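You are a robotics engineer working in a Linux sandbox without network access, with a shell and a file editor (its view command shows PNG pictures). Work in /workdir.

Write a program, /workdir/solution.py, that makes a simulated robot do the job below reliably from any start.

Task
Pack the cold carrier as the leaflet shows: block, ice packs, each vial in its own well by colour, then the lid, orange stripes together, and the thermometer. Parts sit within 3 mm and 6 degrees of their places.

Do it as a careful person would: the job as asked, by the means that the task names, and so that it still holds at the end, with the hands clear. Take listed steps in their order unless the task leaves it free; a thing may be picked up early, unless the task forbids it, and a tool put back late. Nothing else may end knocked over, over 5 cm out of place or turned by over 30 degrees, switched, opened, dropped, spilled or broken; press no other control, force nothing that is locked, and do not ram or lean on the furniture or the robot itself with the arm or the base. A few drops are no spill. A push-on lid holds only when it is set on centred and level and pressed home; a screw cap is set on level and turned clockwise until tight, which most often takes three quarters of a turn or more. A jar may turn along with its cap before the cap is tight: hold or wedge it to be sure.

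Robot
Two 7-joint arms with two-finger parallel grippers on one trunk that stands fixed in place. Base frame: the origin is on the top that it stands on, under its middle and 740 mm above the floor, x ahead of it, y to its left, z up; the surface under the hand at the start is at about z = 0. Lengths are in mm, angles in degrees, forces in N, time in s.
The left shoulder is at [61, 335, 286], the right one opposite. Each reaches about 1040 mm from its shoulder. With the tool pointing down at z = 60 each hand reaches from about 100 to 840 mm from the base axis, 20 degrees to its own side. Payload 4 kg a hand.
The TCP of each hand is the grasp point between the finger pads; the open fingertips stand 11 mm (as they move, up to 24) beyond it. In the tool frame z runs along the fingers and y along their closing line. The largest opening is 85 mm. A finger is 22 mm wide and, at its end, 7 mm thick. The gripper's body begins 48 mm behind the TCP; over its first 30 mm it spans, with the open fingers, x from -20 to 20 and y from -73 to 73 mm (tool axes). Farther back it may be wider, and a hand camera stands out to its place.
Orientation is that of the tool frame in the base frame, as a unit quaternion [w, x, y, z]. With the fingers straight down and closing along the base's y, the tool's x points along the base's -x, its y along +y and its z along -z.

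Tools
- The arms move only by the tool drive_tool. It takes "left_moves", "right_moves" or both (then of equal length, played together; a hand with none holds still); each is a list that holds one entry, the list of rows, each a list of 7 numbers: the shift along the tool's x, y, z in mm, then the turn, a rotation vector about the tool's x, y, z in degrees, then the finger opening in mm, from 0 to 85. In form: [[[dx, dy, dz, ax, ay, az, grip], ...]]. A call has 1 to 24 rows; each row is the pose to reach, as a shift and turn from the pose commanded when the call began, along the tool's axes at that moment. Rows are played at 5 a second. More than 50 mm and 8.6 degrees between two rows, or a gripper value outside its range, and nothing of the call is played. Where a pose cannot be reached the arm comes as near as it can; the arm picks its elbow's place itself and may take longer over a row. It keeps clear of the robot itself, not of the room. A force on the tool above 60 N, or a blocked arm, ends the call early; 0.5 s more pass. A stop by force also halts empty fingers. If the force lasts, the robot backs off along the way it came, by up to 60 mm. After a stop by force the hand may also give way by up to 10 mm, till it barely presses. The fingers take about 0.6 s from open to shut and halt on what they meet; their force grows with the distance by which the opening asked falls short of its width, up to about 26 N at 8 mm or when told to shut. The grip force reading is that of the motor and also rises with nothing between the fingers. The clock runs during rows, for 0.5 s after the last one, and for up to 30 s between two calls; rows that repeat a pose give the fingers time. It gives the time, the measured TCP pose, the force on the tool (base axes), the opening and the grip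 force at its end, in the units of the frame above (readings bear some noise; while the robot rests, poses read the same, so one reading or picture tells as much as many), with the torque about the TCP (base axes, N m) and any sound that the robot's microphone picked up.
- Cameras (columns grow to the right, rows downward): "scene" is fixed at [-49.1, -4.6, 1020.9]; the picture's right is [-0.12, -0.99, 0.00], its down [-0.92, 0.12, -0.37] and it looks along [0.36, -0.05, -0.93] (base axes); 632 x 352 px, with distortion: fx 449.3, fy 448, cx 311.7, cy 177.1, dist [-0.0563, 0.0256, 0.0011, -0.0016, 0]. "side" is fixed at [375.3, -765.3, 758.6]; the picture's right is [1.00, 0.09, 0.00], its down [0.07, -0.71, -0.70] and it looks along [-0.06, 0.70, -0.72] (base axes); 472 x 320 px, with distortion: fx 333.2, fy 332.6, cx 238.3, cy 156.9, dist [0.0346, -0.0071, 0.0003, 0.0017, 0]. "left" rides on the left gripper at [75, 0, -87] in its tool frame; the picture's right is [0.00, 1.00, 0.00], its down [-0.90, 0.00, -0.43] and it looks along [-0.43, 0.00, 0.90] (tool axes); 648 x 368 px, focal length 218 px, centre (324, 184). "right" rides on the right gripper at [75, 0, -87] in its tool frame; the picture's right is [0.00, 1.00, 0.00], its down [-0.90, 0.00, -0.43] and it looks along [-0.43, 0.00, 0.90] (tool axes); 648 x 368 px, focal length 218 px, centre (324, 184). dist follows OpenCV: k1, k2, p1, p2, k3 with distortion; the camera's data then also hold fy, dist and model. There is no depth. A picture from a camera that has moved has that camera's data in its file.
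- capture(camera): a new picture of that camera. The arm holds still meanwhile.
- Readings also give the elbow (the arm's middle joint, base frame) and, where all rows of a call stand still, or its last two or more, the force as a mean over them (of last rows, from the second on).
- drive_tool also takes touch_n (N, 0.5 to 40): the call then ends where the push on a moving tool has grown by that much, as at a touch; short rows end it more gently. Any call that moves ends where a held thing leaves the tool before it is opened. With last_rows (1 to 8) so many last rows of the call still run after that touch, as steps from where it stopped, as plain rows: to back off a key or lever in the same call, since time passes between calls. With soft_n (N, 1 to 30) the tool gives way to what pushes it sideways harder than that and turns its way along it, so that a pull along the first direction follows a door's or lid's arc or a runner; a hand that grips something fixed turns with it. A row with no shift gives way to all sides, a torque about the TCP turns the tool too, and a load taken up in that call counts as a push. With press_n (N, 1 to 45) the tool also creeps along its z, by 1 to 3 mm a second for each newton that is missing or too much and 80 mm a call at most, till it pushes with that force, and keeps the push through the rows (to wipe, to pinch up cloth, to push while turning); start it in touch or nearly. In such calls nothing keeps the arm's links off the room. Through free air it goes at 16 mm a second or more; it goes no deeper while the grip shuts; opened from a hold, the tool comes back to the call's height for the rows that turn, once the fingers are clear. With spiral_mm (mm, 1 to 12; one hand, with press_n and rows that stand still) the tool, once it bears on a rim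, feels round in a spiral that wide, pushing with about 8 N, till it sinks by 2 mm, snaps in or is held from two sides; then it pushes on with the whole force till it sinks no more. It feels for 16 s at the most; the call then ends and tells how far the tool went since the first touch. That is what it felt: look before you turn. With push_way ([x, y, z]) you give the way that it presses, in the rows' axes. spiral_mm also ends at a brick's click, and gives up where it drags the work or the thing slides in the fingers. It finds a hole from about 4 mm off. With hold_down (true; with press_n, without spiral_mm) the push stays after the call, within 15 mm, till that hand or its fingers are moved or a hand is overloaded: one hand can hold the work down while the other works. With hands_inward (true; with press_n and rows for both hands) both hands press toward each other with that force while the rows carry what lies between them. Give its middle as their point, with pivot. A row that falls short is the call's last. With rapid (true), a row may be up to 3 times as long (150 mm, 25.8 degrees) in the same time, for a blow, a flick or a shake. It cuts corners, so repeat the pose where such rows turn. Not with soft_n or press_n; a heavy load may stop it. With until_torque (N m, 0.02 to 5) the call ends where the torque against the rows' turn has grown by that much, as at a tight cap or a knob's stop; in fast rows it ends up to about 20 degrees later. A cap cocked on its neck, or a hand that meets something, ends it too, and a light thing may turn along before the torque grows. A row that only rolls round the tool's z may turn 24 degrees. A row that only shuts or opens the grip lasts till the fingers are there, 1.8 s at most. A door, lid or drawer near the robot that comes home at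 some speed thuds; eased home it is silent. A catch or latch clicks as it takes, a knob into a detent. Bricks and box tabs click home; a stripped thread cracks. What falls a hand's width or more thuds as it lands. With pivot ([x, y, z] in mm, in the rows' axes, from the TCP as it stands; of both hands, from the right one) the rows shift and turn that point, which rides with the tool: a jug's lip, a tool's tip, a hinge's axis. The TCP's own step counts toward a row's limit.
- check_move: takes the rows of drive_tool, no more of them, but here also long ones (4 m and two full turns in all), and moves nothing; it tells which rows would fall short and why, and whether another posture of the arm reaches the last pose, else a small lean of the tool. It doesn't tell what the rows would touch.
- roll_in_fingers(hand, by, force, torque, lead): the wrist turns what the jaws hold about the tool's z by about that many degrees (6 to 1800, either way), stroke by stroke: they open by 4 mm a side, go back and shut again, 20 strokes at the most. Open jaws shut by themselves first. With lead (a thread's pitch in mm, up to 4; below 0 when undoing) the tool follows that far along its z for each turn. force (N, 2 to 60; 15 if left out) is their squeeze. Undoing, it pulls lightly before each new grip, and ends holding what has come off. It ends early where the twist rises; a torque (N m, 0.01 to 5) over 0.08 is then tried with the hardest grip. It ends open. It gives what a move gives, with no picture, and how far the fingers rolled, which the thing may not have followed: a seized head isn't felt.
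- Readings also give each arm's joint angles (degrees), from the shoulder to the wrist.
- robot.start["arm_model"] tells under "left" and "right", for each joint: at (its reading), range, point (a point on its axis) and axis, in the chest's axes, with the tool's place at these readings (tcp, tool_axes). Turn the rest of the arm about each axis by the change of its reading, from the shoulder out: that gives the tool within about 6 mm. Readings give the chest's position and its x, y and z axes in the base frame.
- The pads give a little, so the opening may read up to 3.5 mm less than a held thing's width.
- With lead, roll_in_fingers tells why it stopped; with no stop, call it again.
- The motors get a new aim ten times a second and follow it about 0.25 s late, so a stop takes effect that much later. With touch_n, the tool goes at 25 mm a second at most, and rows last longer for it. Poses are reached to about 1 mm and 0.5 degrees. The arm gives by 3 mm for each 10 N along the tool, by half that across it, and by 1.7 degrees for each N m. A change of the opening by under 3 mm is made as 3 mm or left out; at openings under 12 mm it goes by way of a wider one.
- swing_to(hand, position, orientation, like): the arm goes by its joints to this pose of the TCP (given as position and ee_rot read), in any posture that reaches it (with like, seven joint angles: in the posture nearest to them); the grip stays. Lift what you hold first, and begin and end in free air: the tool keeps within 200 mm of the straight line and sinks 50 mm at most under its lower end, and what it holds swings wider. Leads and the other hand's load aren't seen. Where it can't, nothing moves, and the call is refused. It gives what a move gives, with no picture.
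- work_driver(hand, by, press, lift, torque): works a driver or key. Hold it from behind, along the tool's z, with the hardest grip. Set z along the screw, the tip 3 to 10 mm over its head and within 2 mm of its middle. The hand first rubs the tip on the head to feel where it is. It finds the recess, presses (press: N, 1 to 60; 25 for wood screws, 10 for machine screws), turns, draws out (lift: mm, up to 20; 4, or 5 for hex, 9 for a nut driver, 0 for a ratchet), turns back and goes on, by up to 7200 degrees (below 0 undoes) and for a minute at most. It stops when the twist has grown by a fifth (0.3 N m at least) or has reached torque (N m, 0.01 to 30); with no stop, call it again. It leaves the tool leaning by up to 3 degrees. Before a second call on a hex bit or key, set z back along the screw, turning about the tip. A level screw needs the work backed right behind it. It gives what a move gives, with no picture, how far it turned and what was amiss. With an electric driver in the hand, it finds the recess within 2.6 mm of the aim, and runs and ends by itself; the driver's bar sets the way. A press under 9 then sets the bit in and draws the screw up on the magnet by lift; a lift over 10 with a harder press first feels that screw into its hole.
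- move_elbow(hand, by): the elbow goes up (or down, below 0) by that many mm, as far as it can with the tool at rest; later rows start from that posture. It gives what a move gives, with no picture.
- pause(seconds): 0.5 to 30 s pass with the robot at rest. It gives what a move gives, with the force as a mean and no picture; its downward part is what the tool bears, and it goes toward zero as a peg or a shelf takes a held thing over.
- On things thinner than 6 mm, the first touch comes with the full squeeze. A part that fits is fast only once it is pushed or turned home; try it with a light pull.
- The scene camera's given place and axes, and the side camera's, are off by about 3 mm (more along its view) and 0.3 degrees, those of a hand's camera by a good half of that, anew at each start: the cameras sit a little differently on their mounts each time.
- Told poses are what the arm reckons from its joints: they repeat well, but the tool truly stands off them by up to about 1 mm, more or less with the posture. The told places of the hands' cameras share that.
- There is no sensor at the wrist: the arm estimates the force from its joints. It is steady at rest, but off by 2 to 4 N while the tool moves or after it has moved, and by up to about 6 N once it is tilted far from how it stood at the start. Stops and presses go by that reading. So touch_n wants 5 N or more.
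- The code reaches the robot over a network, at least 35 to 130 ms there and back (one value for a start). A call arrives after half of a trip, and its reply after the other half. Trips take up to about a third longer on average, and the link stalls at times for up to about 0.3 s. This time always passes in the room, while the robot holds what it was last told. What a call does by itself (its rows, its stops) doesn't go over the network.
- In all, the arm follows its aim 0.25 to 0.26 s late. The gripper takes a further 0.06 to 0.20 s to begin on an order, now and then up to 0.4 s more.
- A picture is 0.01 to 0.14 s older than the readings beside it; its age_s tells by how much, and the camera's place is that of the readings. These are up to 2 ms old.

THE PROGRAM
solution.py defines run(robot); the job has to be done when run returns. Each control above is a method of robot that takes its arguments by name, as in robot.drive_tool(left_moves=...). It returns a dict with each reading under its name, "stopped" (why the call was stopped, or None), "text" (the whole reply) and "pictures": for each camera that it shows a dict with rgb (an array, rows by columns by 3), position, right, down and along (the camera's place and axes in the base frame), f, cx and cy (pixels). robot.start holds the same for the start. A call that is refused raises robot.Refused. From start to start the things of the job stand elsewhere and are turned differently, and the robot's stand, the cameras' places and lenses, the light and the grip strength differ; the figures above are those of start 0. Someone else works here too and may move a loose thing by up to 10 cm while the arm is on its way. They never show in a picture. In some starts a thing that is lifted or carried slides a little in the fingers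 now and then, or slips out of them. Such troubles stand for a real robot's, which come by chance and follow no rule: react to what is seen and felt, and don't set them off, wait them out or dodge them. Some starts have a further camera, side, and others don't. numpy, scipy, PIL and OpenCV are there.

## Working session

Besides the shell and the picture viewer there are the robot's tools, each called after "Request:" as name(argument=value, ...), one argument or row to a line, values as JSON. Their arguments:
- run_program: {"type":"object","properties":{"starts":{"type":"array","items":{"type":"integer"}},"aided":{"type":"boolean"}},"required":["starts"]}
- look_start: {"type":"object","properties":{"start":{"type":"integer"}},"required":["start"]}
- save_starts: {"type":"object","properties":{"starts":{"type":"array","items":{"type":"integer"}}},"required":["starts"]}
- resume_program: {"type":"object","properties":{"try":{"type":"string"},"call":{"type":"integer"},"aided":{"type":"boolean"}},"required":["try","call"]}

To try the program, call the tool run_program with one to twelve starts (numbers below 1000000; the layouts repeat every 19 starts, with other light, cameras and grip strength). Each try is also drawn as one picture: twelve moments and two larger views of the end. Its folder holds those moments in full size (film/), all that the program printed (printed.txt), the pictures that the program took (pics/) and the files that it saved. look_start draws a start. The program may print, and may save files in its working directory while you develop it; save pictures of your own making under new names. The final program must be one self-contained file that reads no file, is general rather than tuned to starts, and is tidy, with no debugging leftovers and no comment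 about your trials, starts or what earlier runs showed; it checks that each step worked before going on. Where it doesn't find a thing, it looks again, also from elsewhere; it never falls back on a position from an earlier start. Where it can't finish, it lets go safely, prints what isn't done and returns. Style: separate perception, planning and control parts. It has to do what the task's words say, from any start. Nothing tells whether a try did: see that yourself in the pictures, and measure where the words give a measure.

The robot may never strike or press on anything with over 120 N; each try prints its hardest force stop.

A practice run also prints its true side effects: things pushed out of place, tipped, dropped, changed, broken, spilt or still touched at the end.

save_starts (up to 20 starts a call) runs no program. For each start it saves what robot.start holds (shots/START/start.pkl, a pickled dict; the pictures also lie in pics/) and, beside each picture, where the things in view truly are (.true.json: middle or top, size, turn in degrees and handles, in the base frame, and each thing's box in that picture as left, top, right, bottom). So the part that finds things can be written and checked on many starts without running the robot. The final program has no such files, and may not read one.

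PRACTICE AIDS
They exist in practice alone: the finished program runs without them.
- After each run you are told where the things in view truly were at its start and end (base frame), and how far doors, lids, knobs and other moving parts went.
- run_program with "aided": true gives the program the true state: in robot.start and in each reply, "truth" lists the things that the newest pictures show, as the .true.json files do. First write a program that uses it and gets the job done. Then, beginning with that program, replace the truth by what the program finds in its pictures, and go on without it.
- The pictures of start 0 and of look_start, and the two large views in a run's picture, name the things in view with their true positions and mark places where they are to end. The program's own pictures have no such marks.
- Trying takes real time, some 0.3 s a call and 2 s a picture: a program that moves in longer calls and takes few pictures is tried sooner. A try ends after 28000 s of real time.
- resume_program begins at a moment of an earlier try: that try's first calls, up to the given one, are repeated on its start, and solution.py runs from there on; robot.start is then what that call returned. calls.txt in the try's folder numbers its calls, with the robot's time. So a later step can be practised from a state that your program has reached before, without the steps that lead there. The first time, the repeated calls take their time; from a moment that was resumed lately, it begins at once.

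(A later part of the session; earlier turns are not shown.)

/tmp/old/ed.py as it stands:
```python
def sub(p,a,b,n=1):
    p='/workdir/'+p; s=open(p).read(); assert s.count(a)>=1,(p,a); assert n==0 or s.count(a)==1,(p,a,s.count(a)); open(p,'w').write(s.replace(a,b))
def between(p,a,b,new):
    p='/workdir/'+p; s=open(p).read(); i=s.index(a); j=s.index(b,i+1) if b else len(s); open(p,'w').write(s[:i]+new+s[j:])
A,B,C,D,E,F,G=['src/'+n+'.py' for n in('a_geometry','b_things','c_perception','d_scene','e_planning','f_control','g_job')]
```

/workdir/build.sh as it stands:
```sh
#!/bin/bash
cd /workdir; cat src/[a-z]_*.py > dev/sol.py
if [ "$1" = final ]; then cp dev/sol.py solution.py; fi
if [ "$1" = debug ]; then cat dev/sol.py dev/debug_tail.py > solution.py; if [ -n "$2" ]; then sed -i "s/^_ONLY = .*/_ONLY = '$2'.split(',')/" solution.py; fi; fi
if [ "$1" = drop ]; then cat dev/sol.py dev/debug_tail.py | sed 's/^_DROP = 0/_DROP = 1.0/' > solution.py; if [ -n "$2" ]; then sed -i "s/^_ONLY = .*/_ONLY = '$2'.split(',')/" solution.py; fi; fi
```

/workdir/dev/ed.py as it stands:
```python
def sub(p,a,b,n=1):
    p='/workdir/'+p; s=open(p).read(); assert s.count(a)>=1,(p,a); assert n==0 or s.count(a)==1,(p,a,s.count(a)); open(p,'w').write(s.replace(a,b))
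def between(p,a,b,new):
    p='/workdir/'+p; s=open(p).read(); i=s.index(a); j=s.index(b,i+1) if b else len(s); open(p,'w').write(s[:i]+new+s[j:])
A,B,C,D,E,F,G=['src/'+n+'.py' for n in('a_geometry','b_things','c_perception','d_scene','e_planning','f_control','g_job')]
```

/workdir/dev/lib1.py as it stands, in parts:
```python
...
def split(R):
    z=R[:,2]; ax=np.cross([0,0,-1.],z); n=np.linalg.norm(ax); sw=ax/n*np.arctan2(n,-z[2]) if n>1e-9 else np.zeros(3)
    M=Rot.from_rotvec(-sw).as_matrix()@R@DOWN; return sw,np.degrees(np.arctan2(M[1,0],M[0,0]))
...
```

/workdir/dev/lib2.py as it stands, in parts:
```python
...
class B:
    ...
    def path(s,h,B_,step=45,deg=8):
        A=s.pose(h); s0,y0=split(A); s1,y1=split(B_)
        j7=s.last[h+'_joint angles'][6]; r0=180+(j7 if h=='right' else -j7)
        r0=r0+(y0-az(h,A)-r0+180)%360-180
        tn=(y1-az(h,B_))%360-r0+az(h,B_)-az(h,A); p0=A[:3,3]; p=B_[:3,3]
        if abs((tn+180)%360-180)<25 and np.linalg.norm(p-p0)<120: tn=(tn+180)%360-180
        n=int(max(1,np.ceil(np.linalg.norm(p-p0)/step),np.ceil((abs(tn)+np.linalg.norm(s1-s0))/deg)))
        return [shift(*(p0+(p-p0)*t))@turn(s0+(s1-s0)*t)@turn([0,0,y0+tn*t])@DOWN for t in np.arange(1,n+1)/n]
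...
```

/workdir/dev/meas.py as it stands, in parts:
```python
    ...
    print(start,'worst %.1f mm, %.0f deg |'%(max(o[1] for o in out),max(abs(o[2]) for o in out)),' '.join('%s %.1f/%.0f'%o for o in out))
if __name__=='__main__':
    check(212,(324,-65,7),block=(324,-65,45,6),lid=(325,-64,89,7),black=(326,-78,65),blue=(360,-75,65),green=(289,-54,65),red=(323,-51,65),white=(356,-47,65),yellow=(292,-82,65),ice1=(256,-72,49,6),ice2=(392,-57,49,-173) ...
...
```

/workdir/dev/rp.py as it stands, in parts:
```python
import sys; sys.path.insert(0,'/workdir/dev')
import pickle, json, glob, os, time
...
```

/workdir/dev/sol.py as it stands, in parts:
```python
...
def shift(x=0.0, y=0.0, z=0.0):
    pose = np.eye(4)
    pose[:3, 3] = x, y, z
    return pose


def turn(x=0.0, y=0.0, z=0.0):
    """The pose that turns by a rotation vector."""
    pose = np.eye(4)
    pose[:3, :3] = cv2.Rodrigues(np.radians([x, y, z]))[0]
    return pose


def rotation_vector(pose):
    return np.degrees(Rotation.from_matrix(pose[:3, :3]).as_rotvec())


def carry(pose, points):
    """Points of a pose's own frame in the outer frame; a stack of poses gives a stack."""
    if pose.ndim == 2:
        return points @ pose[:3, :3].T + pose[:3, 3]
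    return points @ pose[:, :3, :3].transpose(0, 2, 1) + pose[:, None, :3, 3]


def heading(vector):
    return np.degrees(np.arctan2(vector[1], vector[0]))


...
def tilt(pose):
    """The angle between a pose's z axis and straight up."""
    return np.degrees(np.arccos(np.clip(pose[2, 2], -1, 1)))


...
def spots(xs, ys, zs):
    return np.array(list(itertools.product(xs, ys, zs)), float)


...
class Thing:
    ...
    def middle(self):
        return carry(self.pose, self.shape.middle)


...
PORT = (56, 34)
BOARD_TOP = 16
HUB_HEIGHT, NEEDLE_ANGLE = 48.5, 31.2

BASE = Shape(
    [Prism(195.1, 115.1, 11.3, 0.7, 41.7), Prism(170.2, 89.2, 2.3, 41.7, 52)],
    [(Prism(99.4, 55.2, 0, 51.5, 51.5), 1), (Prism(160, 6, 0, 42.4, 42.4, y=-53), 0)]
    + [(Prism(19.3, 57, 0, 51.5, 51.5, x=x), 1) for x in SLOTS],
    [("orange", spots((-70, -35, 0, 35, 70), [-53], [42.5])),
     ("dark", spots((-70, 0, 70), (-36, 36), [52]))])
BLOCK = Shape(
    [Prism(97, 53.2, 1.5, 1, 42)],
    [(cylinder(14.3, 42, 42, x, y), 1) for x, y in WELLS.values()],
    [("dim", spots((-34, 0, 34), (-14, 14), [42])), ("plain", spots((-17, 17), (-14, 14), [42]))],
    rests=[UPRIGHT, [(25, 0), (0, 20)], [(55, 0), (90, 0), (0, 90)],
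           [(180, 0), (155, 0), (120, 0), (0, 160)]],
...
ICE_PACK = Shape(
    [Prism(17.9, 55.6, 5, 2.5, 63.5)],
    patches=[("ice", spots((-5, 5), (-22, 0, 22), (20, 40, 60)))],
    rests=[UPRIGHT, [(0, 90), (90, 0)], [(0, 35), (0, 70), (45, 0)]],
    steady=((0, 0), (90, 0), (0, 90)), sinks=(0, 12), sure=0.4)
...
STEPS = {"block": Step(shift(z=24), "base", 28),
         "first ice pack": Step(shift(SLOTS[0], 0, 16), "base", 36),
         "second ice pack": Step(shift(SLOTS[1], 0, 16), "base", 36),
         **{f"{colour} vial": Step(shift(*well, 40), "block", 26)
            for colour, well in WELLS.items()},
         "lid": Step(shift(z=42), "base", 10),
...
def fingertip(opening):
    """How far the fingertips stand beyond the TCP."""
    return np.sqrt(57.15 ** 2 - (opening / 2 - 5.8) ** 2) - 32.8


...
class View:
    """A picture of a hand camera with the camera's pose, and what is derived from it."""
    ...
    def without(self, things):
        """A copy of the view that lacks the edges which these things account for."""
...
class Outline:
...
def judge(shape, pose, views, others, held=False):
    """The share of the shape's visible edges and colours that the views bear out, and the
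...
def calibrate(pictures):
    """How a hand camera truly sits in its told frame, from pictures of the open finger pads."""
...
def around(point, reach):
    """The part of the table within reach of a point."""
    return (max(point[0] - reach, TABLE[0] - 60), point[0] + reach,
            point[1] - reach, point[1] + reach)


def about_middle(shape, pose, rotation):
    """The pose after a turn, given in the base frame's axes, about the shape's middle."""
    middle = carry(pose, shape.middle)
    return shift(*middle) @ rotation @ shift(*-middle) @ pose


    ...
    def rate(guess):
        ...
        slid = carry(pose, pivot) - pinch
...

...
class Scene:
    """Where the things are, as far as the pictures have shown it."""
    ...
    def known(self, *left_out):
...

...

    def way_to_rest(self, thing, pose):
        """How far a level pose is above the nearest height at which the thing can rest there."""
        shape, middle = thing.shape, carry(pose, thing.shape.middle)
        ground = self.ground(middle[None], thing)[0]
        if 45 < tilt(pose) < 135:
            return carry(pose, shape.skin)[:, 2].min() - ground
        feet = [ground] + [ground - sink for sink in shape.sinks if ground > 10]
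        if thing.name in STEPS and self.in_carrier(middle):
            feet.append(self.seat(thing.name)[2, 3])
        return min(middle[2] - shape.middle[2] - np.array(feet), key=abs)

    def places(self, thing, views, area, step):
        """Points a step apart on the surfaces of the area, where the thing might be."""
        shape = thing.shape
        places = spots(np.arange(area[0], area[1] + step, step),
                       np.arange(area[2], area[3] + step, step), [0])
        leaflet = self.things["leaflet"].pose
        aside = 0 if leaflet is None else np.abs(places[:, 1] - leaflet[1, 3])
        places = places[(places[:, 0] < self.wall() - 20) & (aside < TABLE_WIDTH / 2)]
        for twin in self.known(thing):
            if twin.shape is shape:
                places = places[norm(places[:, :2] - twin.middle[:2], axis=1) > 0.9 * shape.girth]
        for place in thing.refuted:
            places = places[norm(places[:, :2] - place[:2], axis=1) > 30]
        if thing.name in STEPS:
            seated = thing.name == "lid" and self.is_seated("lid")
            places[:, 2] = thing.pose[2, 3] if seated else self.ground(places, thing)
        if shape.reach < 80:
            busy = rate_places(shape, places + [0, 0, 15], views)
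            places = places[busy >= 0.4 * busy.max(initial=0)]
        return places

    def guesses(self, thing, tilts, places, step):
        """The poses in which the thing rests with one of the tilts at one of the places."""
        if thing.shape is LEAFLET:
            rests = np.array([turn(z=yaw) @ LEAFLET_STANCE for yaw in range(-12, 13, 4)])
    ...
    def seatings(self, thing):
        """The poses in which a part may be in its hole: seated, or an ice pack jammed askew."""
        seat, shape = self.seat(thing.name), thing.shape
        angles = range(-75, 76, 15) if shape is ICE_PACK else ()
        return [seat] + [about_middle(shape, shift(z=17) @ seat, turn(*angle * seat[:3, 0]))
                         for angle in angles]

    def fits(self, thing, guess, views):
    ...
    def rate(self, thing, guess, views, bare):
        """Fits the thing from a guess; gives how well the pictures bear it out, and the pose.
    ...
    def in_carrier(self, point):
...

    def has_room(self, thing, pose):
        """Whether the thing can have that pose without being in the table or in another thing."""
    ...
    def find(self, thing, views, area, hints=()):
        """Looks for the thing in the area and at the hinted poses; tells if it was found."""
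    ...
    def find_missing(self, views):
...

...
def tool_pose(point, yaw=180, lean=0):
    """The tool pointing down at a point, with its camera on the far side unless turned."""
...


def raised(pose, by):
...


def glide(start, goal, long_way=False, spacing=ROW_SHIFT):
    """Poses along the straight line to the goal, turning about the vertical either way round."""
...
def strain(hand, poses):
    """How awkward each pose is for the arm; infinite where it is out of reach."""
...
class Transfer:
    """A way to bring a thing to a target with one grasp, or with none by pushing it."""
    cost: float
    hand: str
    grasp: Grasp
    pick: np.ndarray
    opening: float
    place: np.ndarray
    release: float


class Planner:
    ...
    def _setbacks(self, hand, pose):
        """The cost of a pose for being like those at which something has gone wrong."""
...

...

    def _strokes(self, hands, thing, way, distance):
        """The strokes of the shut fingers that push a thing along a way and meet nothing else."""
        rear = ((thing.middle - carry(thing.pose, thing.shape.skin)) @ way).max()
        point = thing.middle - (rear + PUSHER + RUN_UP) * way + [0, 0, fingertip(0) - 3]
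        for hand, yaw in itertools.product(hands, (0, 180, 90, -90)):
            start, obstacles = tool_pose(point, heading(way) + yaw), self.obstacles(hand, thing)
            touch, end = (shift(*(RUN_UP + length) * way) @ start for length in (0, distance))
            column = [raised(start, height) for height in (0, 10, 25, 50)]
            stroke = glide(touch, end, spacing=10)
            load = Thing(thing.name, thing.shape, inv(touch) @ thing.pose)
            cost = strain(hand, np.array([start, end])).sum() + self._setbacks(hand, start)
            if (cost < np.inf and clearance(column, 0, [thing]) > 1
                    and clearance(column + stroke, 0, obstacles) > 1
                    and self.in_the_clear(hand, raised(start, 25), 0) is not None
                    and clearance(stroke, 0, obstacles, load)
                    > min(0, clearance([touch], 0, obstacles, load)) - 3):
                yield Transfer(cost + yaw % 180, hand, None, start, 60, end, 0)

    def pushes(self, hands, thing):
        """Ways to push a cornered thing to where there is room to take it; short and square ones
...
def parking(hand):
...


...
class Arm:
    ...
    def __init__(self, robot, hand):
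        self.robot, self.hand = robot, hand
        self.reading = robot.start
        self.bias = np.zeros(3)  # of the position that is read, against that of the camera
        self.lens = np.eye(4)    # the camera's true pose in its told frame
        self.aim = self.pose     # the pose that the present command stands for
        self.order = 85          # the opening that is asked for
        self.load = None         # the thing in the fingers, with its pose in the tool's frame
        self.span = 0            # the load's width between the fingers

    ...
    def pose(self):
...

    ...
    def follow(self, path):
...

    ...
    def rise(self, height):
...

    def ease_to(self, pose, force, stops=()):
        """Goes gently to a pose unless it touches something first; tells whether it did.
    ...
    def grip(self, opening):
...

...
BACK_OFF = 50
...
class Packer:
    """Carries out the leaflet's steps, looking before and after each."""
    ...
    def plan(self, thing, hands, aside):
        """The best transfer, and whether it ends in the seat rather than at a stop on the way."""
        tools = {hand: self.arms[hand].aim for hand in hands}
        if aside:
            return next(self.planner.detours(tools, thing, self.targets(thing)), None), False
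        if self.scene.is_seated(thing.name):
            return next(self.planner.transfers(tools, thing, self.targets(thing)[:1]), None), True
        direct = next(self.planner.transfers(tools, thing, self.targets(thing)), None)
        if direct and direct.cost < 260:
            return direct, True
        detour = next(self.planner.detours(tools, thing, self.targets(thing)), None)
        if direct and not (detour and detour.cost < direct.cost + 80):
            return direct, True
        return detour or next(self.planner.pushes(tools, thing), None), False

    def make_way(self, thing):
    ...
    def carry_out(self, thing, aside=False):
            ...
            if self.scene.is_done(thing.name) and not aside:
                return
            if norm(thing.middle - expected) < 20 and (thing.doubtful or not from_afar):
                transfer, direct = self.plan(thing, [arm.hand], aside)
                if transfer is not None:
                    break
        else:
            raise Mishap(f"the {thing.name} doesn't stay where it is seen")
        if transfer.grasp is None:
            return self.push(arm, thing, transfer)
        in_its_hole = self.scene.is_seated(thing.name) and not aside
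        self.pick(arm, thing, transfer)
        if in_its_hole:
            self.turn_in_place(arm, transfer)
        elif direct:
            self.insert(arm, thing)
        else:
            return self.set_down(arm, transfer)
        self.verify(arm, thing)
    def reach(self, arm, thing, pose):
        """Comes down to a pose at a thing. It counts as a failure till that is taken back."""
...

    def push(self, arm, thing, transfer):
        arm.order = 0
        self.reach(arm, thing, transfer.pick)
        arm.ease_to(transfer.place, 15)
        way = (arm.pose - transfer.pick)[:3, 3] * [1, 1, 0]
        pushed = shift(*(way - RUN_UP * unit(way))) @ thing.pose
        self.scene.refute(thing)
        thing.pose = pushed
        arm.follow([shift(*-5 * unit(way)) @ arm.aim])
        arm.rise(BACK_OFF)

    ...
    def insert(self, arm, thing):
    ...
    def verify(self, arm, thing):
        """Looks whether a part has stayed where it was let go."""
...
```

```bash
cd /workdir; cp -r src bak/src_final4; cat > dev/t355.py <<'E'
import sys,glob,os,json,time,pickle
sys.path.insert(0,'/workdir/dev')
import sol as s, numpy as np, cv2
D='/workdir/runs/056_start355068/pics/'
def load(n):
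    p=json.load(open(D+n+'.json')); p['rgb']=cv2.imread(D+n+'.png')[:,:,::-1].copy(); return p
def told(p):
    t=s.shift(*p['position']); t[:3,:3]=s.Rotation.from_matrix(np.column_stack([p['right'],p['down'],p['along']])).as_matrix(); return t
R=['013_right','016_right','019_right','023_right','026_right','029_right']; L=['039_left','042_left','046_left','049_left','052_left','056_left']
if not os.path.exists('/tmp/s355.pkl'):
    lens={'right':s.calibrate([load(n) for n in R]),'left':s.calibrate([load(n) for n in L])}
else: lens,poses,vb=pickle.load(open('/tmp/s355.pkl','rb'))
def V(names): return [s.View(load(n),told(load(n))@lens[n.split('_')[1]],85) for n in names]
S=s.Scene()
if not os.path.exists('/tmp/s355.pkl'):
    S.find_missing(V(R+L)); poses={n:t.pose for n,t in S.things.items()}; vb=[n for n,t in S.things.items() if t.shape is s.VIAL_BOARD]
    pickle.dump((lens,poses,vb),open('/tmp/s355.pkl','wb'))
for n,p in poses.items(): S.things[n].pose=p
for n in vb: S.things[n].shape=s.VIAL_BOARD
B=S.things['block']
if __name__=='__main__':
    for names in (['115_left','118_left','122_left','125_left'],['175_right','178_right','181_right','184_right']):
        views=V(names); B.pose=None; B.last_place=np.array([360,-120,100.])
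        seat=S.seat('block'); bare=[v.without(S.known(B)) for v in views]
        for ang in range(-75,76,15):
            g=s.about_middle(s.BLOCK,s.shift(z=13)@seat,s.turn(*ang*seat[:3,0]))
            t=time.process_time(); sc,p=S.rate(B,g,views,bare)
            rel=s.inv(seat)@p
            print(ang,round(sc,2),s.carry(p,s.BLOCK.middle).round(1),s.rotation_vector(rel).round(1),S.has_room(B,p),np.round(s.judge(s.BLOCK,p,views,S.known(B)),2),round(time.process_time()-t,2))
        t=time.process_time(); print(S.find(B,views,s.around(B.last_place,170)),None if B.pose is None else (B.middle.round(1),B.doubtful),time.process_time()-t)
E
export OMP_NUM_THREADS=1 OPENBLAS_NUM_THREADS=1; ./build.sh; python3 dev/t355.py; cat dev/debug_tail.py | head -120
```

```text
-75 0.28 [359.3 -83.4  63.3] [99.9  1.6 -2. ] True [2.80000e-01 5.90000e-01 1.22224e+03] 0.22
-60 0.41 [358.4 -82.1  61.8] [123.8  -0.8  -4. ] True [4.10000e-01 7.90000e-01 1.30738e+03] 0.1
-45 0.39 [358.  -83.8  61.6] [137.9  -1.3  -3.1] True [3.9000e-01 7.1000e-01 1.4149e+03] 0.1
-30 0.41 [359.9 -82.7  60.9] [ 1.51e+02 -1.00e-01 -5.00e-01] True [4.10000e-01 1.00000e+00 1.41466e+03] 0.1
-15 0.35 [359.7 -84.3  63.8] [159.3   0.2  -3.4] True [3.50000e-01 1.00000e+00 1.43444e+03] 0.1
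0 0.28 [361.6 -80.5  73.4] [1.799e+02 2.900e+00 1.000e-01] True [2.00000e-01 6.90000e-01 1.58959e+03] 0.17
15 0.23 [358.7 -84.7  59.7] [-159.     4.8    3.7] True [2.30000e-01 1.00000e+00 1.23216e+03] 0.11
30 0.33 [360.2 -83.6  62.6] [34.6  0.6 -0.2] True [3.40000e-01 7.40000e-01 2.41164e+03] 0.08
45 0.58 [359.9 -82.8  59.4] [-1.334e+02 -0.000e+00 -1.000e-01] True [5.80000e-01 7.40000e-01 1.48394e+03] 0.11
60 0.31 [359.9 -83.1  61.8] [61.  -0.2  0.2] True [3.30000e-01 6.80000e-01 1.51882e+03] 0.08
75 0.25 [360.3 -83.9  58.7] [78.3  0.1  0.5] True [2.5000e-01 6.5000e-01 1.1526e+03] 0.15
False None 5.387817257000002
-75 0.34 [359.  -82.   59.4] [117.4   1.   -5.7] True [3.40000e-01 8.30000e-01 1.13294e+03] 0.14
-60 0.28 [359.5 -87.9  63.2] [-65.5  -0.2  -0.2] True [2.90000e-01 7.00000e-01 1.80317e+03] 0.07
-45 0.38 [359.3 -82.3  58.5] [147.    0.5  -2. ] True [3.80000e-01 1.00000e+00 1.48842e+03] 0.11
-30 0.4 [360.4 -82.6  62.3] [ 1.533e+02 -0.000e+00  1.000e-01] True [4.0000e-01 1.0000e+00 1.4812e+03] 0.11
-15 0.15 [360.4 -84.1  59.3] [163.2   0.3  -0. ] True [1.70000e-01 1.00000e+00 1.17003e+03] 0.1
0 0.26 [360.  -82.3  73.3] [1.8e+02 2.0e+00 1.0e-01] True [1.90000e-01 7.40000e-01 1.72271e+03] 0.19
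15 0.19 [359.6 -86.1  58.3] [-160.9    0.5    1.5] True [2.10000e-01 1.00000e+00 1.16229e+03] 0.1
30 0.66 [360.2 -82.1  59.2] [44.1  0.7  0. ] True [6.60000e-01 8.50000e-01 2.39922e+03] 0.08
45 0.66 [360.2 -82.3  59.3] [45.3  0.8 -0. ] True [6.60000e-01 8.50000e-01 2.41676e+03] 0.08
60 0.23 [359.7 -84.3  59.6] [-113.5   -0.3   -0.3] True [2.4000e-01 7.8000e-01 1.1031e+03] 0.1
75 0.26 [359.5 -85.3  62.8] [-106.5    0.2    1.8] True [2.80000e-01 7.70000e-01 1.10317e+03] 0.1
False None 6.416436482000002


# ---------------------------------------------------------------- debugging (not in the final file)
import pickle as _pk, time as _time, traceback as _tb
_G = dict(n=0, t=0.0, truth=[], rec=[], log=None, cap=None, cpu=0.0)
_ONLY = []
_CLS = {"packed carrier": "cold carrier base", "base": "cold carrier base", "block": "cold block", "lid": "cold carrier lid", "thermometer": "dial thermometer"}


def _log(*a):
    print(*a, file=_G["log"], flush=True)


def _d(T):
    return '(%.1f,%.1f,%.1f l%.0f y%.0f)' % (*T[:3, 3], np.degrees(np.arccos(np.clip(-T[2, 2], -1, 1))), heading(-T[:, 0]))


def _vs_truth(name, shape, pose):
    m = carry(pose, (BASE if shape is PACKED else shape).middle)
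    s = '[%.1f,%.1f,%.1f t%.1f y%.1f]' % (*m, tilt(pose), heading(pose[:, 0]))
    cls = _CLS.get(name, "frozen vial" if "vial" in name else "ice pack" if "ice" in name else None)
    c = [t for t in _G["truth"] if t["name"] == cls and "centre" in t]
    if c:
        t = min(c, key=lambda t: norm(m - t["centre"]))
        e = m - t["centre"]
        s += ' err(%.1f,%.1f,%.1f) true t%s y%s' % (*e, t.get("tilt"), t.get("yaw"))
    return s


class _Spy:
    def __init__(self, robot):
        self.robot, self.start, self.Refused = robot, robot.start, robot.Refused

    def __getattr__(self, name):
        f = getattr(self.robot, name)

        def call(**k):
            if name == "drive_tool" and _G.get("count") is not None and "touch_n" not in k and "press_n" not in k:
                key = [a for a in k if "moves" in a][0]
                rows = k[key][0]
                if _G["count"] < len(rows):
                    rows = [list(r) for r in rows[:_G["count"] + 2]]
                    rows += [list(rows[-1])]
                    for r in rows[max(0, _G["count"] - 1):]:
                        r[6] = min(85, _G["dropw"] + 12)
                    _G["count"] = None
                    _log('## FORCED DROP')
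                    call(**{key: [rows]})
                    return call(**{key: [[[0, 0, 0, 0, 0, 0, 0]]]})
                _G["count"] -= len(rows)
            _G["n"] += 1
            try:
                r = f(**k)
            except self.Refused as e:
                _log('  #%d %s REFUSED %s' % (_G["n"], name, str(e)[:200]))
                raise
            if r.get("truth") is not None:
                _G["truth"] = r["truth"]
            if name == "capture":
                _G["cap"] = (_G["n"], k["camera"])
            elif name == "check_move":
                if "fall short" in r["text"]:
                    _log('  #%d check: %s' % (_G["n"], r["text"][:260].replace("\n", " ")))
            else:
                h = k.get("hand") or ("left" if "left_moves" in k else "right")
                rows = k.get(h + "_moves", [[[0] * 7]])[0]
                w, x, y, z = r[h + "_ee_rot"]
                T = shift(*r[h + "_position"]); T[:3, :3] = Rotation.from_quat([x, y, z, w]).as_matrix()
                opts = {a: b for a, b in k.items() if "moves" not in a and a != "push_way"}
                known = ("time_s", "stopped", "text", "pictures", "truth", "chest", "left joints", "right joints")
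                extra = {a: b for a, b in r.items() if not a.startswith(("left_", "right_") + known)}
                _G["t"] = r["time_s"]
                _log('  #%d %.0fs %s%s n%d %s g%.0f w%.1f F%s j%s %s%s%s' % (
                    _G["n"], r["time_s"], h[0], '' if name == 'drive_tool' else ' ' + name, len(rows), _d(T), rows[-1][6], r[h + "_gripper_width"],
                    np.round(r[h + "_ft_force"]).astype(int).tolist(), np.round(r[h + "_joint angles"]).astype(int).tolist(),
                    opts or '', ' STOP ' + str(r["stopped"]).replace('the force on the tool changed by as much as was asked','touch').split('; the commanded')[0].replace('stopped in ','')[:160] if r["stopped"] else '', ' ' + str(extra)[:300] if extra else ''))
            return r
        return call


def _wrap(cls, name, after=None, before=None):
    f = getattr(cls, name)

    def g(*a, **k):
        memo = before(*a, **k) if before else None
        r = f(*a, **k)
        if after:
            after(r, memo, *a, **k)
        return r
    setattr(cls, name, g)


def _desc(views):
    return [dict(cap=v.cap, camera=v.camera, opening=v.opening_, distance=v.distance, load=getattr(v, "load_", None)) for v in views]


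def _state(scene):
    return {n: (None if t.pose is None else t.pose.copy(), t.shape is VIAL_BOARD, t.turn_known, t.doubtful, list(t.refuted)) for n, t in scene.things.items()}


def _view_init(r, memo, self, picture, camera, opening):
    self.cap, self.opening_ = picture.get("cap"), opening


def _past(r, memo, self, load):
    r.load_ = (load.name, load.pose)


def _pic(r, memo, self):
    r[0]["cap"] = _G["cap"]


def _find_before(self, thing, views, area, hints=()):
    _G["rec"].append(dict(kind="find", n=_G["n"], name=thing.name, state=_state(self), views=_desc(views), area=area, hints=list(hints), truth=_G["truth"]))
    _G["rated"] = []
    return _time.process_time()


def _rate(r, memo, self, thing, guess, views, bare):
    _G.setdefault("rated", []).append(r)
```

```bash
cd /workdir; cat src/f_control.py; sed -n 120,220p dev/debug_tail.py
```

```text
# ======================================================================================
# Control: one arm
# ======================================================================================

EASY_POSTURE = [0, 5, 0, 95, 0, 80, 0]


class Mishap(Exception):
    """An attempt has gone wrong; the step can be tried again."""


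class Unfinished(Exception):
    """The job can't be finished."""


class Arm:
    """One arm with its gripper and its camera, driven in the base frame."""

    def __init__(self, robot, hand):
        self.robot, self.hand = robot, hand
        self.reading = robot.start
        self.bias = np.zeros(3)  # of the position that is read, against that of the camera
        self.lens = np.eye(4)    # the camera's true pose in its told frame
        self.aim = self.pose     # the pose that the present command stands for
        self.order = 85          # the opening that is asked for
        self.load = None         # the thing in the fingers, with its pose in the tool's frame
        self.span = 0            # the load's width between the fingers

    @property
    def pose(self):
        w, x, y, z = self.reading[f"{self.hand}_ee_rot"]
        pose = shift(*(self.reading[f"{self.hand}_position"] - self.bias))
        pose[:3, :3] = Rotation.from_quat([x, y, z, w]).as_matrix()
        return pose

    @property
    def width(self):
        return self.reading[f"{self.hand}_gripper_width"]

    @property
    def flipped(self):
        """Whether the wrist is bent the other way than the planner reckons with."""
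        return self.reading[f"{self.hand}_joint angles"][5] < -60

    @property
    def opening(self):
        return self.span if self.load else min(self.order, 85)

    def _rows(self, poses):
        rows, turned = [], np.zeros(3)
        for step in inv(self.aim) @ np.array(poses):
            short = rotation_vector(step)
            turned = min(short, short - 360 * unit(short), key=lambda vector: norm(vector - turned))
            rows.append([*step[:3, 3].tolist(), *turned.tolist(), float(min(self.order, 85))])
        return {f"{self.hand}_moves": [rows]}

    def _drive(self, poses, **options):
        """Plays one call; tells whether the tool has come to its last pose."""
        try:
            self.reading = self.robot.drive_tool(**self._rows(poses), **options)
        except self.robot.Refused as refusal:
            raise Mishap(f"a move was refused: {refusal}") from refusal
        distance, angle = apart(self.pose, poses[-1])
        unhindered = not self.reading["stopped"] and "press_n" not in options
        arrived = unhindered and distance < 6 and angle < 4
        miss = inv(poses[-1]) @ self.pose
        self.aim = (poses[-1] @ shift(*0.65 * miss[:3, 3]) @ turn(*0.4 * rotation_vector(miss))
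                    if arrived else self.pose)
        if self.load and abs(self.width - self.span) > 5:
            raise Mishap(f"the {self.load.name} has slipped")
        return arrived

    def can_follow(self, path):
        rows = path[::-1][::len(path) // 24 + 1][::-1]
        try:
            return "fall short" not in self.robot.check_move(**self._rows(rows))["text"]
        except self.robot.Refused:
            return False

    def follow(self, path):
        path = path + path[-1:]
        for first in range(0, len(path), 23):
            if not self._drive(path[first:first + 23]):
                raise Mishap(f"the {self.hand} arm was stopped on its way")

    def swing(self, pose):
        """Goes by the joints to a pose high over the table, if it can into an easy posture."""
        x, y, z, w = Rotation.from_matrix(pose[:3, :3]).as_quat().tolist()
        for wish in ({"like": EASY_POSTURE}, {}):
            with contextlib.suppress(self.robot.Refused):
                self.reading = self.robot.swing_to(hand=self.hand, position=pose[:3, 3].tolist(),
                                                   orientation=[w, x, y, z], **wish)
                self.aim = self.pose
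                return
        raise Mishap(f"the {self.hand} arm can't swing to {pose[:3, 3].round()}")

    def rise(self, height):
        goal = raised(self.aim, height)
        self._drive(glide(self.aim, goal, spacing=20) + [goal])

    def ease_to(self, pose, force, stops=()):
        """Goes gently to a pose unless it touches something first; tells whether it did.

        At the heights given as stops it halts, which lets it take out its error.
        """
        for height in (*stops, 0):
            goal = raised(pose, height)
            if height == 0 or goal[2, 3] < self.aim[2, 3] - 3:
                path = glide(self.aim, goal, spacing=max(3.0, apart(self.aim, goal)[0] / 22))
                self._drive(path + path[-1:], touch_n=force)
                if self.reading["stopped"]:
                    return True
        return False

    def press(self, force, **options):
        """Pushes straight down; the push stays till the tool is moved."""
        self._drive([self.aim] * 6, press_n=force, push_way=(-self.aim[2, :3]).tolist(), **options)

    def grip(self, opening):
        self.order = opening
        self._drive([self.aim])

    def take_picture(self):
        """A picture, the camera's told pose and the tool's pose."""
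        picture = self.robot.capture(camera=self.hand)["pictures"][self.hand]
        told = shift(*picture["position"])
        axes = np.column_stack([picture["right"], picture["down"], picture["along"]])
        told[:3, :3] = Rotation.from_matrix(axes).as_matrix()
        tool = told @ inv(CAMERA_MOUNT)
        self.bias += 0.3 * (self.pose - tool)[:3, 3]
        return picture, told, tool

    def look(self):
        picture, told, tool = self.take_picture()
        return View(picture, told @ self.lens, self.width), tool


    _G.setdefault("rated", []).append(r)


def _find(r, memo, self, thing, views, area, hints=()):
    R = sorted(_G["rated"], key=lambda p: -p[0])
    best = R[0]
    other = max([s for s, p in R if norm(carry(p, thing.shape.middle) - carry(best[1], thing.shape.middle)) > 5] or [0])
    hint = _G["rated"][0][0] if hints else 0
    _log('find[%d] %s %s %.2f/%.2f hint %.2f %s %s%s %.1fs' % (
        len(_G["rec"]) - 1, thing.name, 'ok' if r else 'NOT FOUND', best[0], other, hint, _vs_truth(thing.name, thing.shape, thing.pose if r else best[1]),
        'DOUBT ' if r and thing.doubtful else '', 'needle %.1f' % self.needle_error() if r and thing.turn_known else '', _time.process_time() - memo))


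def _block(r, memo, self, views):
    _log('block', _vs_truth("block", BLOCK, self.things["block"].pose), 'vs seat %.2f %.2f' % apart(self.things["block"].pose, self.seat("block")))


_measure_load = measure_load


def measure_load(load, views, opening, down):
    _G["rec"].append(dict(kind="load", n=_G["n"], name=load.name, pose=load.pose, views=_desc(views), opening=opening, truth=_G["truth"], tool=_G["tool"]))
    t = _time.process_time()
    pose = _measure_load(load, views, opening, down)
    sc = [(0 if p is None else judge(CLOSE_UPS.get(load.shape, load.shape), p, views[-1:], [], held=True)[0],) for p in (load.pose, pose)]
    if pose is None:
        _log('load[%d] NOT SEEN %.2f %.2f' % (len(_G["rec"]) - 1, sc[0][0], sc[1][0]))
    else:
        _log('load[%d] kept %.2f slid %.2f foot moved %s turn %s %s %.1fs' % (len(_G["rec"]) - 1, sc[0][0], sc[1][0], np.round(pose[:3, 3] - load.pose[:3, 3], 1),
             np.round(rotation_vector(pose @ inv(load.pose)), 1), _vs_truth(load.name, load.shape, _G["tool"] @ pose), _time.process_time() - t))
    return pose


def _look(r, memo, self):
    _G["tool"] = r[1]


def _say(label):
    def before(self, *a, **k):
        _log('== %s %s' % (label, ' '.join(x.name if isinstance(x, Thing) else x.hand if isinstance(x, Arm) else
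             'c%.0f pick%s place%s o%d/%d' % (x.cost, _d(x.pick), _d(x.place), x.opening, x.release) if isinstance(x, Transfer) else '' for x in a)))
    return before


def _lined(r, memo, self, *a):
    _log('   place', _d(r.place))


def _mishap_init(self, *a):
    Exception.__init__(self, *a)
    _log('!! MISHAP', *a)


def _picked(r, memo, self, arm, thing, transfer):
    _G["count"] = None
    if _DROP and thing.name not in _G.setdefault("dropped", []):
        _G["dropped"].append(thing.name)
        if _G["rng"].uniform() < (_DROP if "vial" not in thing.name else 0.6 * _DROP):
            _G["count"], _G["dropw"] = int(_G["rng"].integers(3, 20)), transfer.grasp.width


_DROP = 0
_run = run


def run(robot):
    _G["log"] = open("log.txt", "w")
    _G["truth"] = robot.start.get("truth") or []
    _wrap(View, "__init__", _view_init); _wrap(View, "past", _past); _wrap(Arm, "take_picture", _pic); _wrap(Arm, "look", _look)
    _wrap(Scene, "find", _find, _find_before); _wrap(Scene, "rate", _rate); _wrap(Scene, "refine_block", _block)
    for n in ("carry_out", "push", "pick", "insert", "set_down", "let_go", "verify", "recover", "seek", "inspect", "leave"):
        _wrap(Packer, n, None, _say(n))
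    _wrap(Packer, "line_up", _lined); _wrap(Packer, "pick", _picked)
    _G["rng"] = np.random.default_rng()
    Mishap.__init__ = _mishap_init
    if _ONLY:
        _undone = Packer.undone
        Packer.undone = lambda self: [n for n in _undone(self) if n in _ONLY]
    try:
        _run(_Spy(robot))
    except BaseException:
        _log(_tb.format_exc())
        print(_tb.format_exc()[-600:])
    finally:
        _pk.dump(_G["rec"], open("rec.pkl", "wb"))
        print("calls", _G["n"], "time", _G["t"], "cpu %.0f" % _time.process_time())
```

```bash
cd /workdir; cat > dev/exp_tail.py <<'E'


def run(robot):
    P = Packer(robot)
    R, L = P.arms["right"], P.arms["left"]
    print(R.pose[:3, 3], L.pose[:3, 3], R.width)
    def go(arm, goal):
        arm.follow(glide(arm.aim, goal))
    def truth(tag):
        r = robot.capture(camera="right")
        for t in r["truth"]:
            if t["name"] in ("cold block",) or tag == "first" and t["name"] == "cold carrier base":
                print(tag, t, "w", R.width, "F", R.reading["right_ft_force"], "tool", R.pose[:3, 3].round(1))
        return [t for t in r["truth"] if t["name"] == "cold block"][0]
    L.rise(330 - L.aim[2, 3]); go(L, parking("left"))
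    R.order = 85
    go(R, tool_pose((360, -82, 200), 178))
    t = truth("first")
    for roll in (0, -6, -12, -16):
        x, y, z = t["centre"]
        R.order = 80
        pick = tool_pose((x, y, 52.6 + fingertip(66)), 178)
        go(R, raised(pick, 40))
        print("touched", R.ease_to(pick, 7, stops=(12,)))
        R.grip(0)
        truth("pinched")
        R.rise(30)
        truth("lifted")
        if R.width < 30:
            break
        c = R.aim[:3, 3] + [0, 0, -fingertip(66) + 5]
        axis = turn(z=-2)[:3, 0]
        goal = shift(*c) @ turn(*(roll or -6) / abs(roll or -6) * 7 * axis) @ shift(*-c) @ R.aim
        go(R, goal)
        print("touched", R.ease_to(raised(goal, -34), 6))
        truth("lowered")
        R.grip(80)
        R.rise(60)
        go(R, tool_pose((360, -82, 160), 178))
        t = truth("released")
E
cat dev/sol.py dev/exp_tail.py > solution.py; sed -n 104,109p runs/056_start355068/calls.txt
```

```text
104 150.9 s capture
105 151.0 s check_move
106 152.4 s drive_tool
107 152.5 s capture
108 159.6 s check_move
109 163.6 s drive_tool
```

Request:
resume_program(
  try="056_start355068",
  call=107,
  aided=true,
)

```text
start 355068: the program ran to its end; ended at 228 s after 60 calls; force stops 0; side effects: none; picture: runs/057_start355068/film.png
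truly, at the start (base frame, mm): cold carrier base middle [359.0, -86.0, 26.0], turned -2.0 degrees; cold block middle [462.0, -268.0, 37.0], turned -90.0 degrees; cold carrier lid middle [447.0, 208.0, 63.0], turned -90.0 degrees; frozen vial middle [362.0, -233.0, 29.0], turned -90.0 degrees; frozen vial middle [362.0, -308.0, 29.0], turned -90.0 degrees; frozen vial middle [362.0, -383.0, 29.0], turned -90.0 degrees; frozen vial middle [297.0, -233.0, 29.0], turned -90.0 degrees; frozen vial middle [297.0, -308.0, 29.0], turned -90.0 degrees; frozen vial middle [362.0, -467.0, 25.0], turned 2.0 degrees; ice pack middle [307.0, 258.0, 37.0], turned -90.0 degrees; ice pack middle [307.0, 158.0, 37.0], turned -90.0 degrees; dial thermometer middle [462.0, -383.0, 28.0], turned -90.0 degrees; cold carrier leaflet middle [643.0, -63.0, 133.0], turned -89.0 degrees; ice pack board middle [387.0, 208.0, 8.0], turned -90.0 degrees; vial board middle [387.0, -308.0, 19.0], turned -90.0 degrees
truly, at the end (base frame, mm): cold carrier base middle [359.0, -87.0, 26.0], turned -2.0 degrees; cold block middle [358.0, -90.0, 51.0], turned -2.0 degrees; cold carrier lid middle [447.0, 208.0, 63.0], turned -90.0 degrees; frozen vial middle [362.0, -233.0, 29.0], turned -90.0 degrees; frozen vial middle [362.0, -308.0, 29.0], turned -90.0 degrees; frozen vial middle [362.0, -383.0, 29.0], turned -90.0 degrees; frozen vial middle [297.0, -233.0, 29.0], turned -90.0 degrees; frozen vial middle [297.0, -308.0, 29.0], turned -90.0 degrees; frozen vial middle [362.0, -467.0, 25.0], turned 2.0 degrees; ice pack middle [307.0, 258.0, 37.0], turned -90.0 degrees; ice pack middle [307.0, 158.0, 37.0], turned -90.0 degrees; dial thermometer middle [462.0, -383.0, 28.0], turned -90.0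 degrees; vial board middle [387.0, -308.0, 19.0], turned -90.0 degrees; cold carrier leaflet middle [643.0, -63.0, 133.0], turned -89.0 degrees; teal t-shirt middle [404.0, 480.0, 49.0], its own corners (two of the hem, then the upper outer ends) [[413.0, 387.0, 10.0], [385.0, 490.0, 7.0], [534.0, 399.0, 17.0], [344.0, 412.0, 6.0]], the middle of its top edge [436.0, 589.0, 10.0], 12% lying open; laundry basket middle [427.0, 488.0, 43.0], turned 0.0 degrees
.0, 78.0]} w 80.9 F [0.0, -0.4, 0.1] tool [360.1 -81.6 159.8]
touched False
pinched {'name': 'cold block', 'centre': [360.0, -82.0, 51.0], 'size': [98.0, 54.0, 42.0], 'yaw': -2.0, 'tilt': 90, 'foot_top_z': [24.0, 78.0]} w 42.0 F [-2.5, 2.9, 7.3] tool [359.9 -82.2  74.2]
lifted {'name': 'cold block', 'centre': [358.0, -86.0, 76.0], 'size': [98.0, 54.0, 42.0], 'yaw': -2.0, 'tilt': 90, 'foot_top_z': [49.0, 104.0]} w 42.0 F [0.1, -0.9, -6.0] tool [358.6 -85.7  99.8]
touched True
lowered {'name': 'cold block', 'centre': [359.0, -86.0, 53.0], 'size': [98.0, 54.0, 42.0], 'yaw': -2.0, 'tilt': 83, 'foot_top_z': [24.0, 83.0]} w 42.0 F [0.3, -0.8, -4.5] tool [359.1 -83.5  76.2]
released {'name': 'cold block', 'centre': [359.0, -86.0, 51.0], 'size': [98.0, 54.0, 42.0], 'yaw': -2.0, 'tilt': 90, 'foot_top_z': [24.0, 78.0]} w 80.9 F [0.1, -1.9, -0.4] tool [359.6 -82.  160. ]
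touched False
pinched {'name': 'cold block', 'centre': [359.0, -85.0, 51.0], 'size': [98.0, 54.0, 42.0], 'yaw': -2.0, 'tilt': 90, 'foot_top_z': [24.0, 78.0]} w 42.0 F [-1.3, -1.5, 9.5] tool [359.7 -84.8  73.6]
lifted {'name': 'cold block', 'centre': [358.0, -87.0, 77.0], 'size': [98.0, 54.0, 42.0], 'yaw': -2.0, 'tilt': 89, 'foot_top_z': [50.0, 105.0]} w 42.0 F [0.4, -1.0, -5.3] tool [359.  -86.5 100.2]
touched True
lowered {'name': 'cold block', 'centre': [358.0, -87.0, 54.0], 'size': [98.0, 54.0, 42.0], 'yaw': -2.0, 'tilt': 83, 'foot_top_z': [24.0, 83.0]} w 42.0 F [-0.6, -1.1, -5.6] tool [359.3 -84.5  76.2]
released {'name': 'cold block', 'centre': [358.0, -88.0, 51.0], 'size': [98.0, 54.0, 42.0], 'yaw': -2.0, 'tilt': 90, 'foot_top_z': [24.0, 78.0]} w 80.9 F [-0.8, -0.3, 0.1] tool [360.4 -81.7 159.3]
touched False
pinched {'name': 'cold block', 'centre': [358.0, -88.0, 51.0], 'size': [98.0, 54.0, 42.0], 'yaw': -2.0, 'tilt': 90, 'foot_top_z': [24.0, 78.0]} w 42.0 F [-1.4, -1.7, 9.1] tool [358.3 -88.3  73.9]
lifted {'name': 'cold block', 'centre': [358.0, -88.0, 77.0], 'size': [98.0, 54.0, 42.0], 'yaw': -2.0, 'tilt': 90, 'foot_top_z': [50.0, 104.0]} w 42.0 F [-0.5, -0.3, -5.5] tool [358.1 -88.2  99.9]
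touched True
lowered {'name': 'cold block', 'centre': [358.0, -89.0, 53.0], 'size': [98.0, 54.0, 42.0], 'yaw': -2.0, 'tilt': 83, 'foot_top_z': [24.0, 82.0]} w 42.0 F [-0.3, 0.2, -5.4] tool [358.2 -86.4  76.1]
released {'name': 'cold block', 'centre': [358.0, -90.0, 51.0], 'size': [98.0, 54.0, 42.0], 'yaw': -2.0, 'tilt': 90, 'foot_top_z': [24.0, 78.0]} w 80.9 F [-0.9, -1.0, -1.6] tool [360.  -81.7 159.7]
```

```bash
cd /workdir; cp bak/final_4.py solution.py; head -12 runs/057_start355068/printed.txt
```

```text
[ 330.  -560.1  320. ] [307.5  82.4 190.1] 0.0
first {'name': 'cold carrier base', 'centre': [359.0, -86.0, 26.0], 'size': [196.0, 116.0, 52.0], 'yaw': -2.0, 'tilt': 0, 'foot_top_z': [0.0, 52.0]} w 85.2 F [-1.3, -1.6, -0.5] tool [360.5 -81.7 201.6]
first {'name': 'cold block', 'centre': [360.0, -82.0, 58.0], 'size': [98.0, 54.0, 42.0], 'yaw': -2.0, 'tilt': 45, 'foot_top_z': [24.0, 92.0]} w 85.2 F [-1.3, -1.6, -0.5] tool [360.5 -81.7 201.6]
touched False
pinched {'name': 'cold block', 'centre': [360.0, -80.0, 51.0], 'size': [98.0, 54.0, 42.0], 'yaw': -2.0, 'tilt': 90, 'foot_top_z': [24.0, 78.0]} w 42.0 F [-2.4, -0.5, 7.7] tool [361.  -80.3  73.9]
lifted {'name': 'cold block', 'centre': [359.0, -82.0, 77.0], 'size': [98.0, 54.0, 42.0], 'yaw': -2.0, 'tilt': 89, 'foot_top_z': [49.0, 104.0]} w 42.0 F [-0.3, -1.0, -6.0] tool [360.4 -81.9 100. ]
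touched True
lowered {'name': 'cold block', 'centre': [359.0, -83.0, 54.0], 'size': [98.0, 54.0, 42.0], 'yaw': -2.0, 'tilt': 83, 'foot_top_z': [25.0, 84.0]} w 42.0 F [-0.5, 0.8, -5.1] tool [360.6 -80.2  77.5]
released {'name': 'cold block', 'centre': [359.0, -85.0, 51.0], 'size': [98.0, 54.0, 42.0], 'yaw': -2.0, 'tilt': 90, 'foot_top_z': [24.0, 78.0]} w 80.9 F [0.0, -0.4, 0.1] tool [360.1 -81.6 159.8]
touched False
pinched {'name': 'cold block', 'centre': [360.0, -82.0, 51.0], 'size': [98.0, 54.0, 42.0], 'yaw': -2.0, 'tilt': 90, 'foot_top_z': [24.0, 78.0]} w 42.0 F [-2.5, 2.9, 7.3] tool [359.9 -82.2  74.2]
lifted {'name': 'cold block', 'centre': [358.0, -86.0, 76.0], 'size': [98.0, 54.0, 42.0], 'yaw': -2.0, 'tilt': 90, 'foot_top_z': [49.0, 104.0]} w 42.0 F [0.1, -0.9, -6.0] tool [358.6 -85.7  99.8]
```

```bash
cd /workdir; cat > dev/e1.py <<'E'
from ed import *
between(D,'''    def way_to_rest(self''','''    def places(self''','''    def way_to_rest(self, thing, pose):
        """How far a level pose is above the nearest height at which the thing can rest there."""
        shape, middle = thing.shape, carry(pose, thing.shape.middle)
        ground, lying = self.ground(middle[None], thing)[0], 45 < tilt(pose) < 135
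        foot = carry(pose, shape.skin)[:, 2].min() if lying else middle[2] - shape.middle[2]
        rests = [ground] + [ground - sink for sink in shape.sinks if ground > 10 and not lying]
        if thing.name in STEPS and self.in_carrier(middle) and (shape is BLOCK or not lying):
            rests.append(self.seat(thing.name)[2, 3])
        return min(foot - np.array(rests), key=abs)

''')
sub(D,'''            places = places[busy >= 0.4 * busy.max(initial=0)]
        return places
''','''            places = places[busy >= 0.4 * busy.max(initial=0)]
        if shape is BLOCK and any(map(self.in_carrier, places)):  # it may lie on its pocket's floor
            floor = carry(self.seat("block"), spots(range(-24, 25, 12), (-6, 0, 6), [0]))
            places = np.vstack([places, floor])
        return places
''')
sub(D,'''        """The poses in which a part may be in its hole: seated, or an ice pack jammed askew."""
        seat, shape = self.seat(thing.name), thing.shape
        angles = range(-75, 76, 15) if shape is ICE_PACK else ()
        return [seat] + [about_middle(shape, shift(z=17) @ seat, turn(*angle * seat[:3, 0]))
                         for angle in angles]
''','''        """The poses in which a part may be in its hole: seated, or wedged in it askew."""
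        seat, shape = self.seat(thing.name), thing.shape
        rise, angles = {ICE_PACK: (17, range(-75, 76, 15)),
                        BLOCK: (13, (-45, -30, 30, 45))}.get(shape, (0, ()))
        return [seat] + [about_middle(shape, shift(z=rise) @ seat, turn(*angle * seat[:3, 0]))
                         for angle in angles]
''')
sub(E,'''    """A way to bring a thing to a target with one grasp, or with none by pushing it."""''',
'''    """A way to bring a thing to a target with one grasp, or with none by pushing it. One without
    a place only squeezes the thing where it is."""''')
sub(E,'''    def _strokes(self''','''    def squeeze(self, hands, thing):
        """A way to free a block that is wedged askew in its pocket, or None. Fingers that shut on
        it just over the rim roll it onto a face."""
        if thing.shape is not BLOCK or not self.scene.in_carrier(thing.middle):
            return None
        point = (*thing.middle[:2], BASE.height + 0.6 + fingertip(BLOCK_DIAGONAL))
        poses = [tool_pose(point, heading(thing.pose[:, 0]) + yaw) for yaw in (0, 180)]
        options = [Transfer(strain(hand, pose) + self._setbacks(hand, pose), hand, None, pose, 80,
                            None, 80) for hand in hands for pose in poses]
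        return min((option for option in options if option.cost < np.inf),
                   key=lambda option: option.cost, default=None)

    def _strokes(self''')
sub(B,'''BOARD_TOP = 16
''','''BOARD_TOP, BLOCK_DIAGONAL = 16, 66
''')
sub(G,'''        return detour or next(self.planner.pushes(tools, thing), None), False
''','''        return (detour or self.planner.squeeze(tools, thing)
                or next(self.planner.pushes(tools, thing), None)), False
''')
sub(G,'''        if transfer.grasp is None:
            return self.push(arm, thing, transfer)
''','''        if transfer.place is None:
            return self.squeeze(arm, thing, transfer)
        if transfer.grasp is None:
            return self.push(arm, thing, transfer)
''')
sub(G,'''    def push(self, arm, thing, transfer):''','''    def squeeze(self, arm, thing, transfer):
        arm.order = transfer.opening
        self.reach(arm, thing, transfer.pick)
        arm.grip(0)
        arm.grip(transfer.release)
        arm.rise(BACK_OFF)
        self.verify(arm, thing)

    def push(self, arm, thing, transfer):''')
E
cd dev; python3 e1.py; cd ..; ./build.sh; export OMP_NUM_THREADS=1 OPENBLAS_NUM_THREADS=1
cat > dev/t355b.py <<'E'
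from t355 import *
import itertools
tools={'right':s.parking('right'),'left':s.parking('left')}
for names in (['115_left','118_left','122_left','125_left'],['175_right','178_right','181_right','184_right'],['080_right','083_right','086_right','089_right'],['093_right','096_right']):
    views=V(names); B.pose=None; B.last_place=np.array([360,-120,100.])
    R=[]; r0=S.rate
    def rr(*a):
        x=s.Scene.rate(S,*a); R.append(x); return x
    S.rate=rr
    t=time.process_time(); ok=S.find(B,views,s.around(B.last_place,170))
    print(names[0],ok,None if B.pose is None else (B.middle.round(1),round(s.tilt(B.pose)),B.doubtful),round(time.process_time()-t,1))
    print('   ',[(round(sc,2),s.carry(p,s.BLOCK.middle).round().astype(int).tolist(),round(s.tilt(p))) for sc,p in sorted(R,key=lambda x:-x[0])[:6]])
    print('   in carrier',[(round(sc,2),round(s.tilt(p))) for sc,p in sorted(R,key=lambda x:-x[0]) if S.in_carrier(s.carry(p,s.BLOCK.middle))][:6])
E
cd dev; python3 t355b.py
```

```text
115_left True (array([359.9, -82.7,  58.2]), 43, np.False_) 5.1
    [(np.float64(0.59), [360, -83, 58], 43), (np.float64(0.58), [360, -83, 59], 133), (np.float64(0.58), [360, -83, 60], 133), (np.float64(0.55), [360, -83, 61], 133), (np.float64(0.46), [361, -83, 58], 148), (np.float64(0.45), [360, -79, 65], 123)]
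   in carrier [(np.float64(0.59), 43), (np.float64(0.58), 133), (np.float64(0.58), 133), (np.float64(0.55), 133), (np.float64(0.46), 148), (np.float64(0.45), 123)]
175_right True (array([360.2, -82.1,  59.2]), 44, np.False_) 1.7
    [(np.float64(0.66), [360, -82, 59], 44), (np.float64(0.66), [360, -82, 59], 45), (np.float64(0.4), [360, -83, 62], 153), (np.float64(0.38), [359, -82, 59], 147), (np.float64(0.27), [362, -75, 45], 180), (np.float64(0.27), [361, -77, 62], 171)]
   in carrier [(np.float64(0.66), 44), (np.float64(0.66), 45), (np.float64(0.4), 153), (np.float64(0.38), 147), (np.float64(0.27), 180), (np.float64(0.27), 171)]
080_right True (array([ 402.4, -186.8,   47.6]), 31, np.False_) 5.5
    [(np.float64(0.6), [402, -187, 48], 31), (np.float64(0.6), [402, -187, 48], 31), (np.float64(0.6), [402, -187, 48], 31), (np.float64(0.27), [436, -195, 48], 31), (np.float64(0.25), [516, -256, 64], 90), (np.float64(0.25), [516, -273, 42], 90)]
   in carrier [(np.float64(0.08), 180), (np.float64(0.05), 158), (np.float64(0.04), 154), (np.float64(0.04), 134), (np.float64(0.03), 127)]
093_right True (array([ 402.4, -187. ,   48.2]), 32, np.False_) 1.5
    [(np.float64(0.68), [402, -187, 48], 32), (np.float64(0.68), [402, -187, 48], 32), (np.float64(0.62), [402, -188, 47], 29), (np.float64(0.38), [400, -191, 37], 180), (np.float64(0.38), [400, -191, 37], 180), (np.float64(0.31), [435, -195, 47], 31)]
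   in carrier [(np.float64(0.14), 52), (np.float64(0.05), 150), (np.float64(0.04), 180), (np.float64(0.03), 135), (np.float64(0.02), 153)]
```

```bash
cd /workdir; sed -i 's/_d(x.pick), _d(x.place), x.opening/_d(x.pick), _d(x.pick if x.place is None else x.place), x.opening/; s/for n in ("carry_out", "push",/for n in ("carry_out", "squeeze", "push",/' dev/debug_tail.py; ./build.sh debug block; grep -n "^_ONLY" solution.py
```

```text
2410:_ONLY = 'block'.split(',')
```

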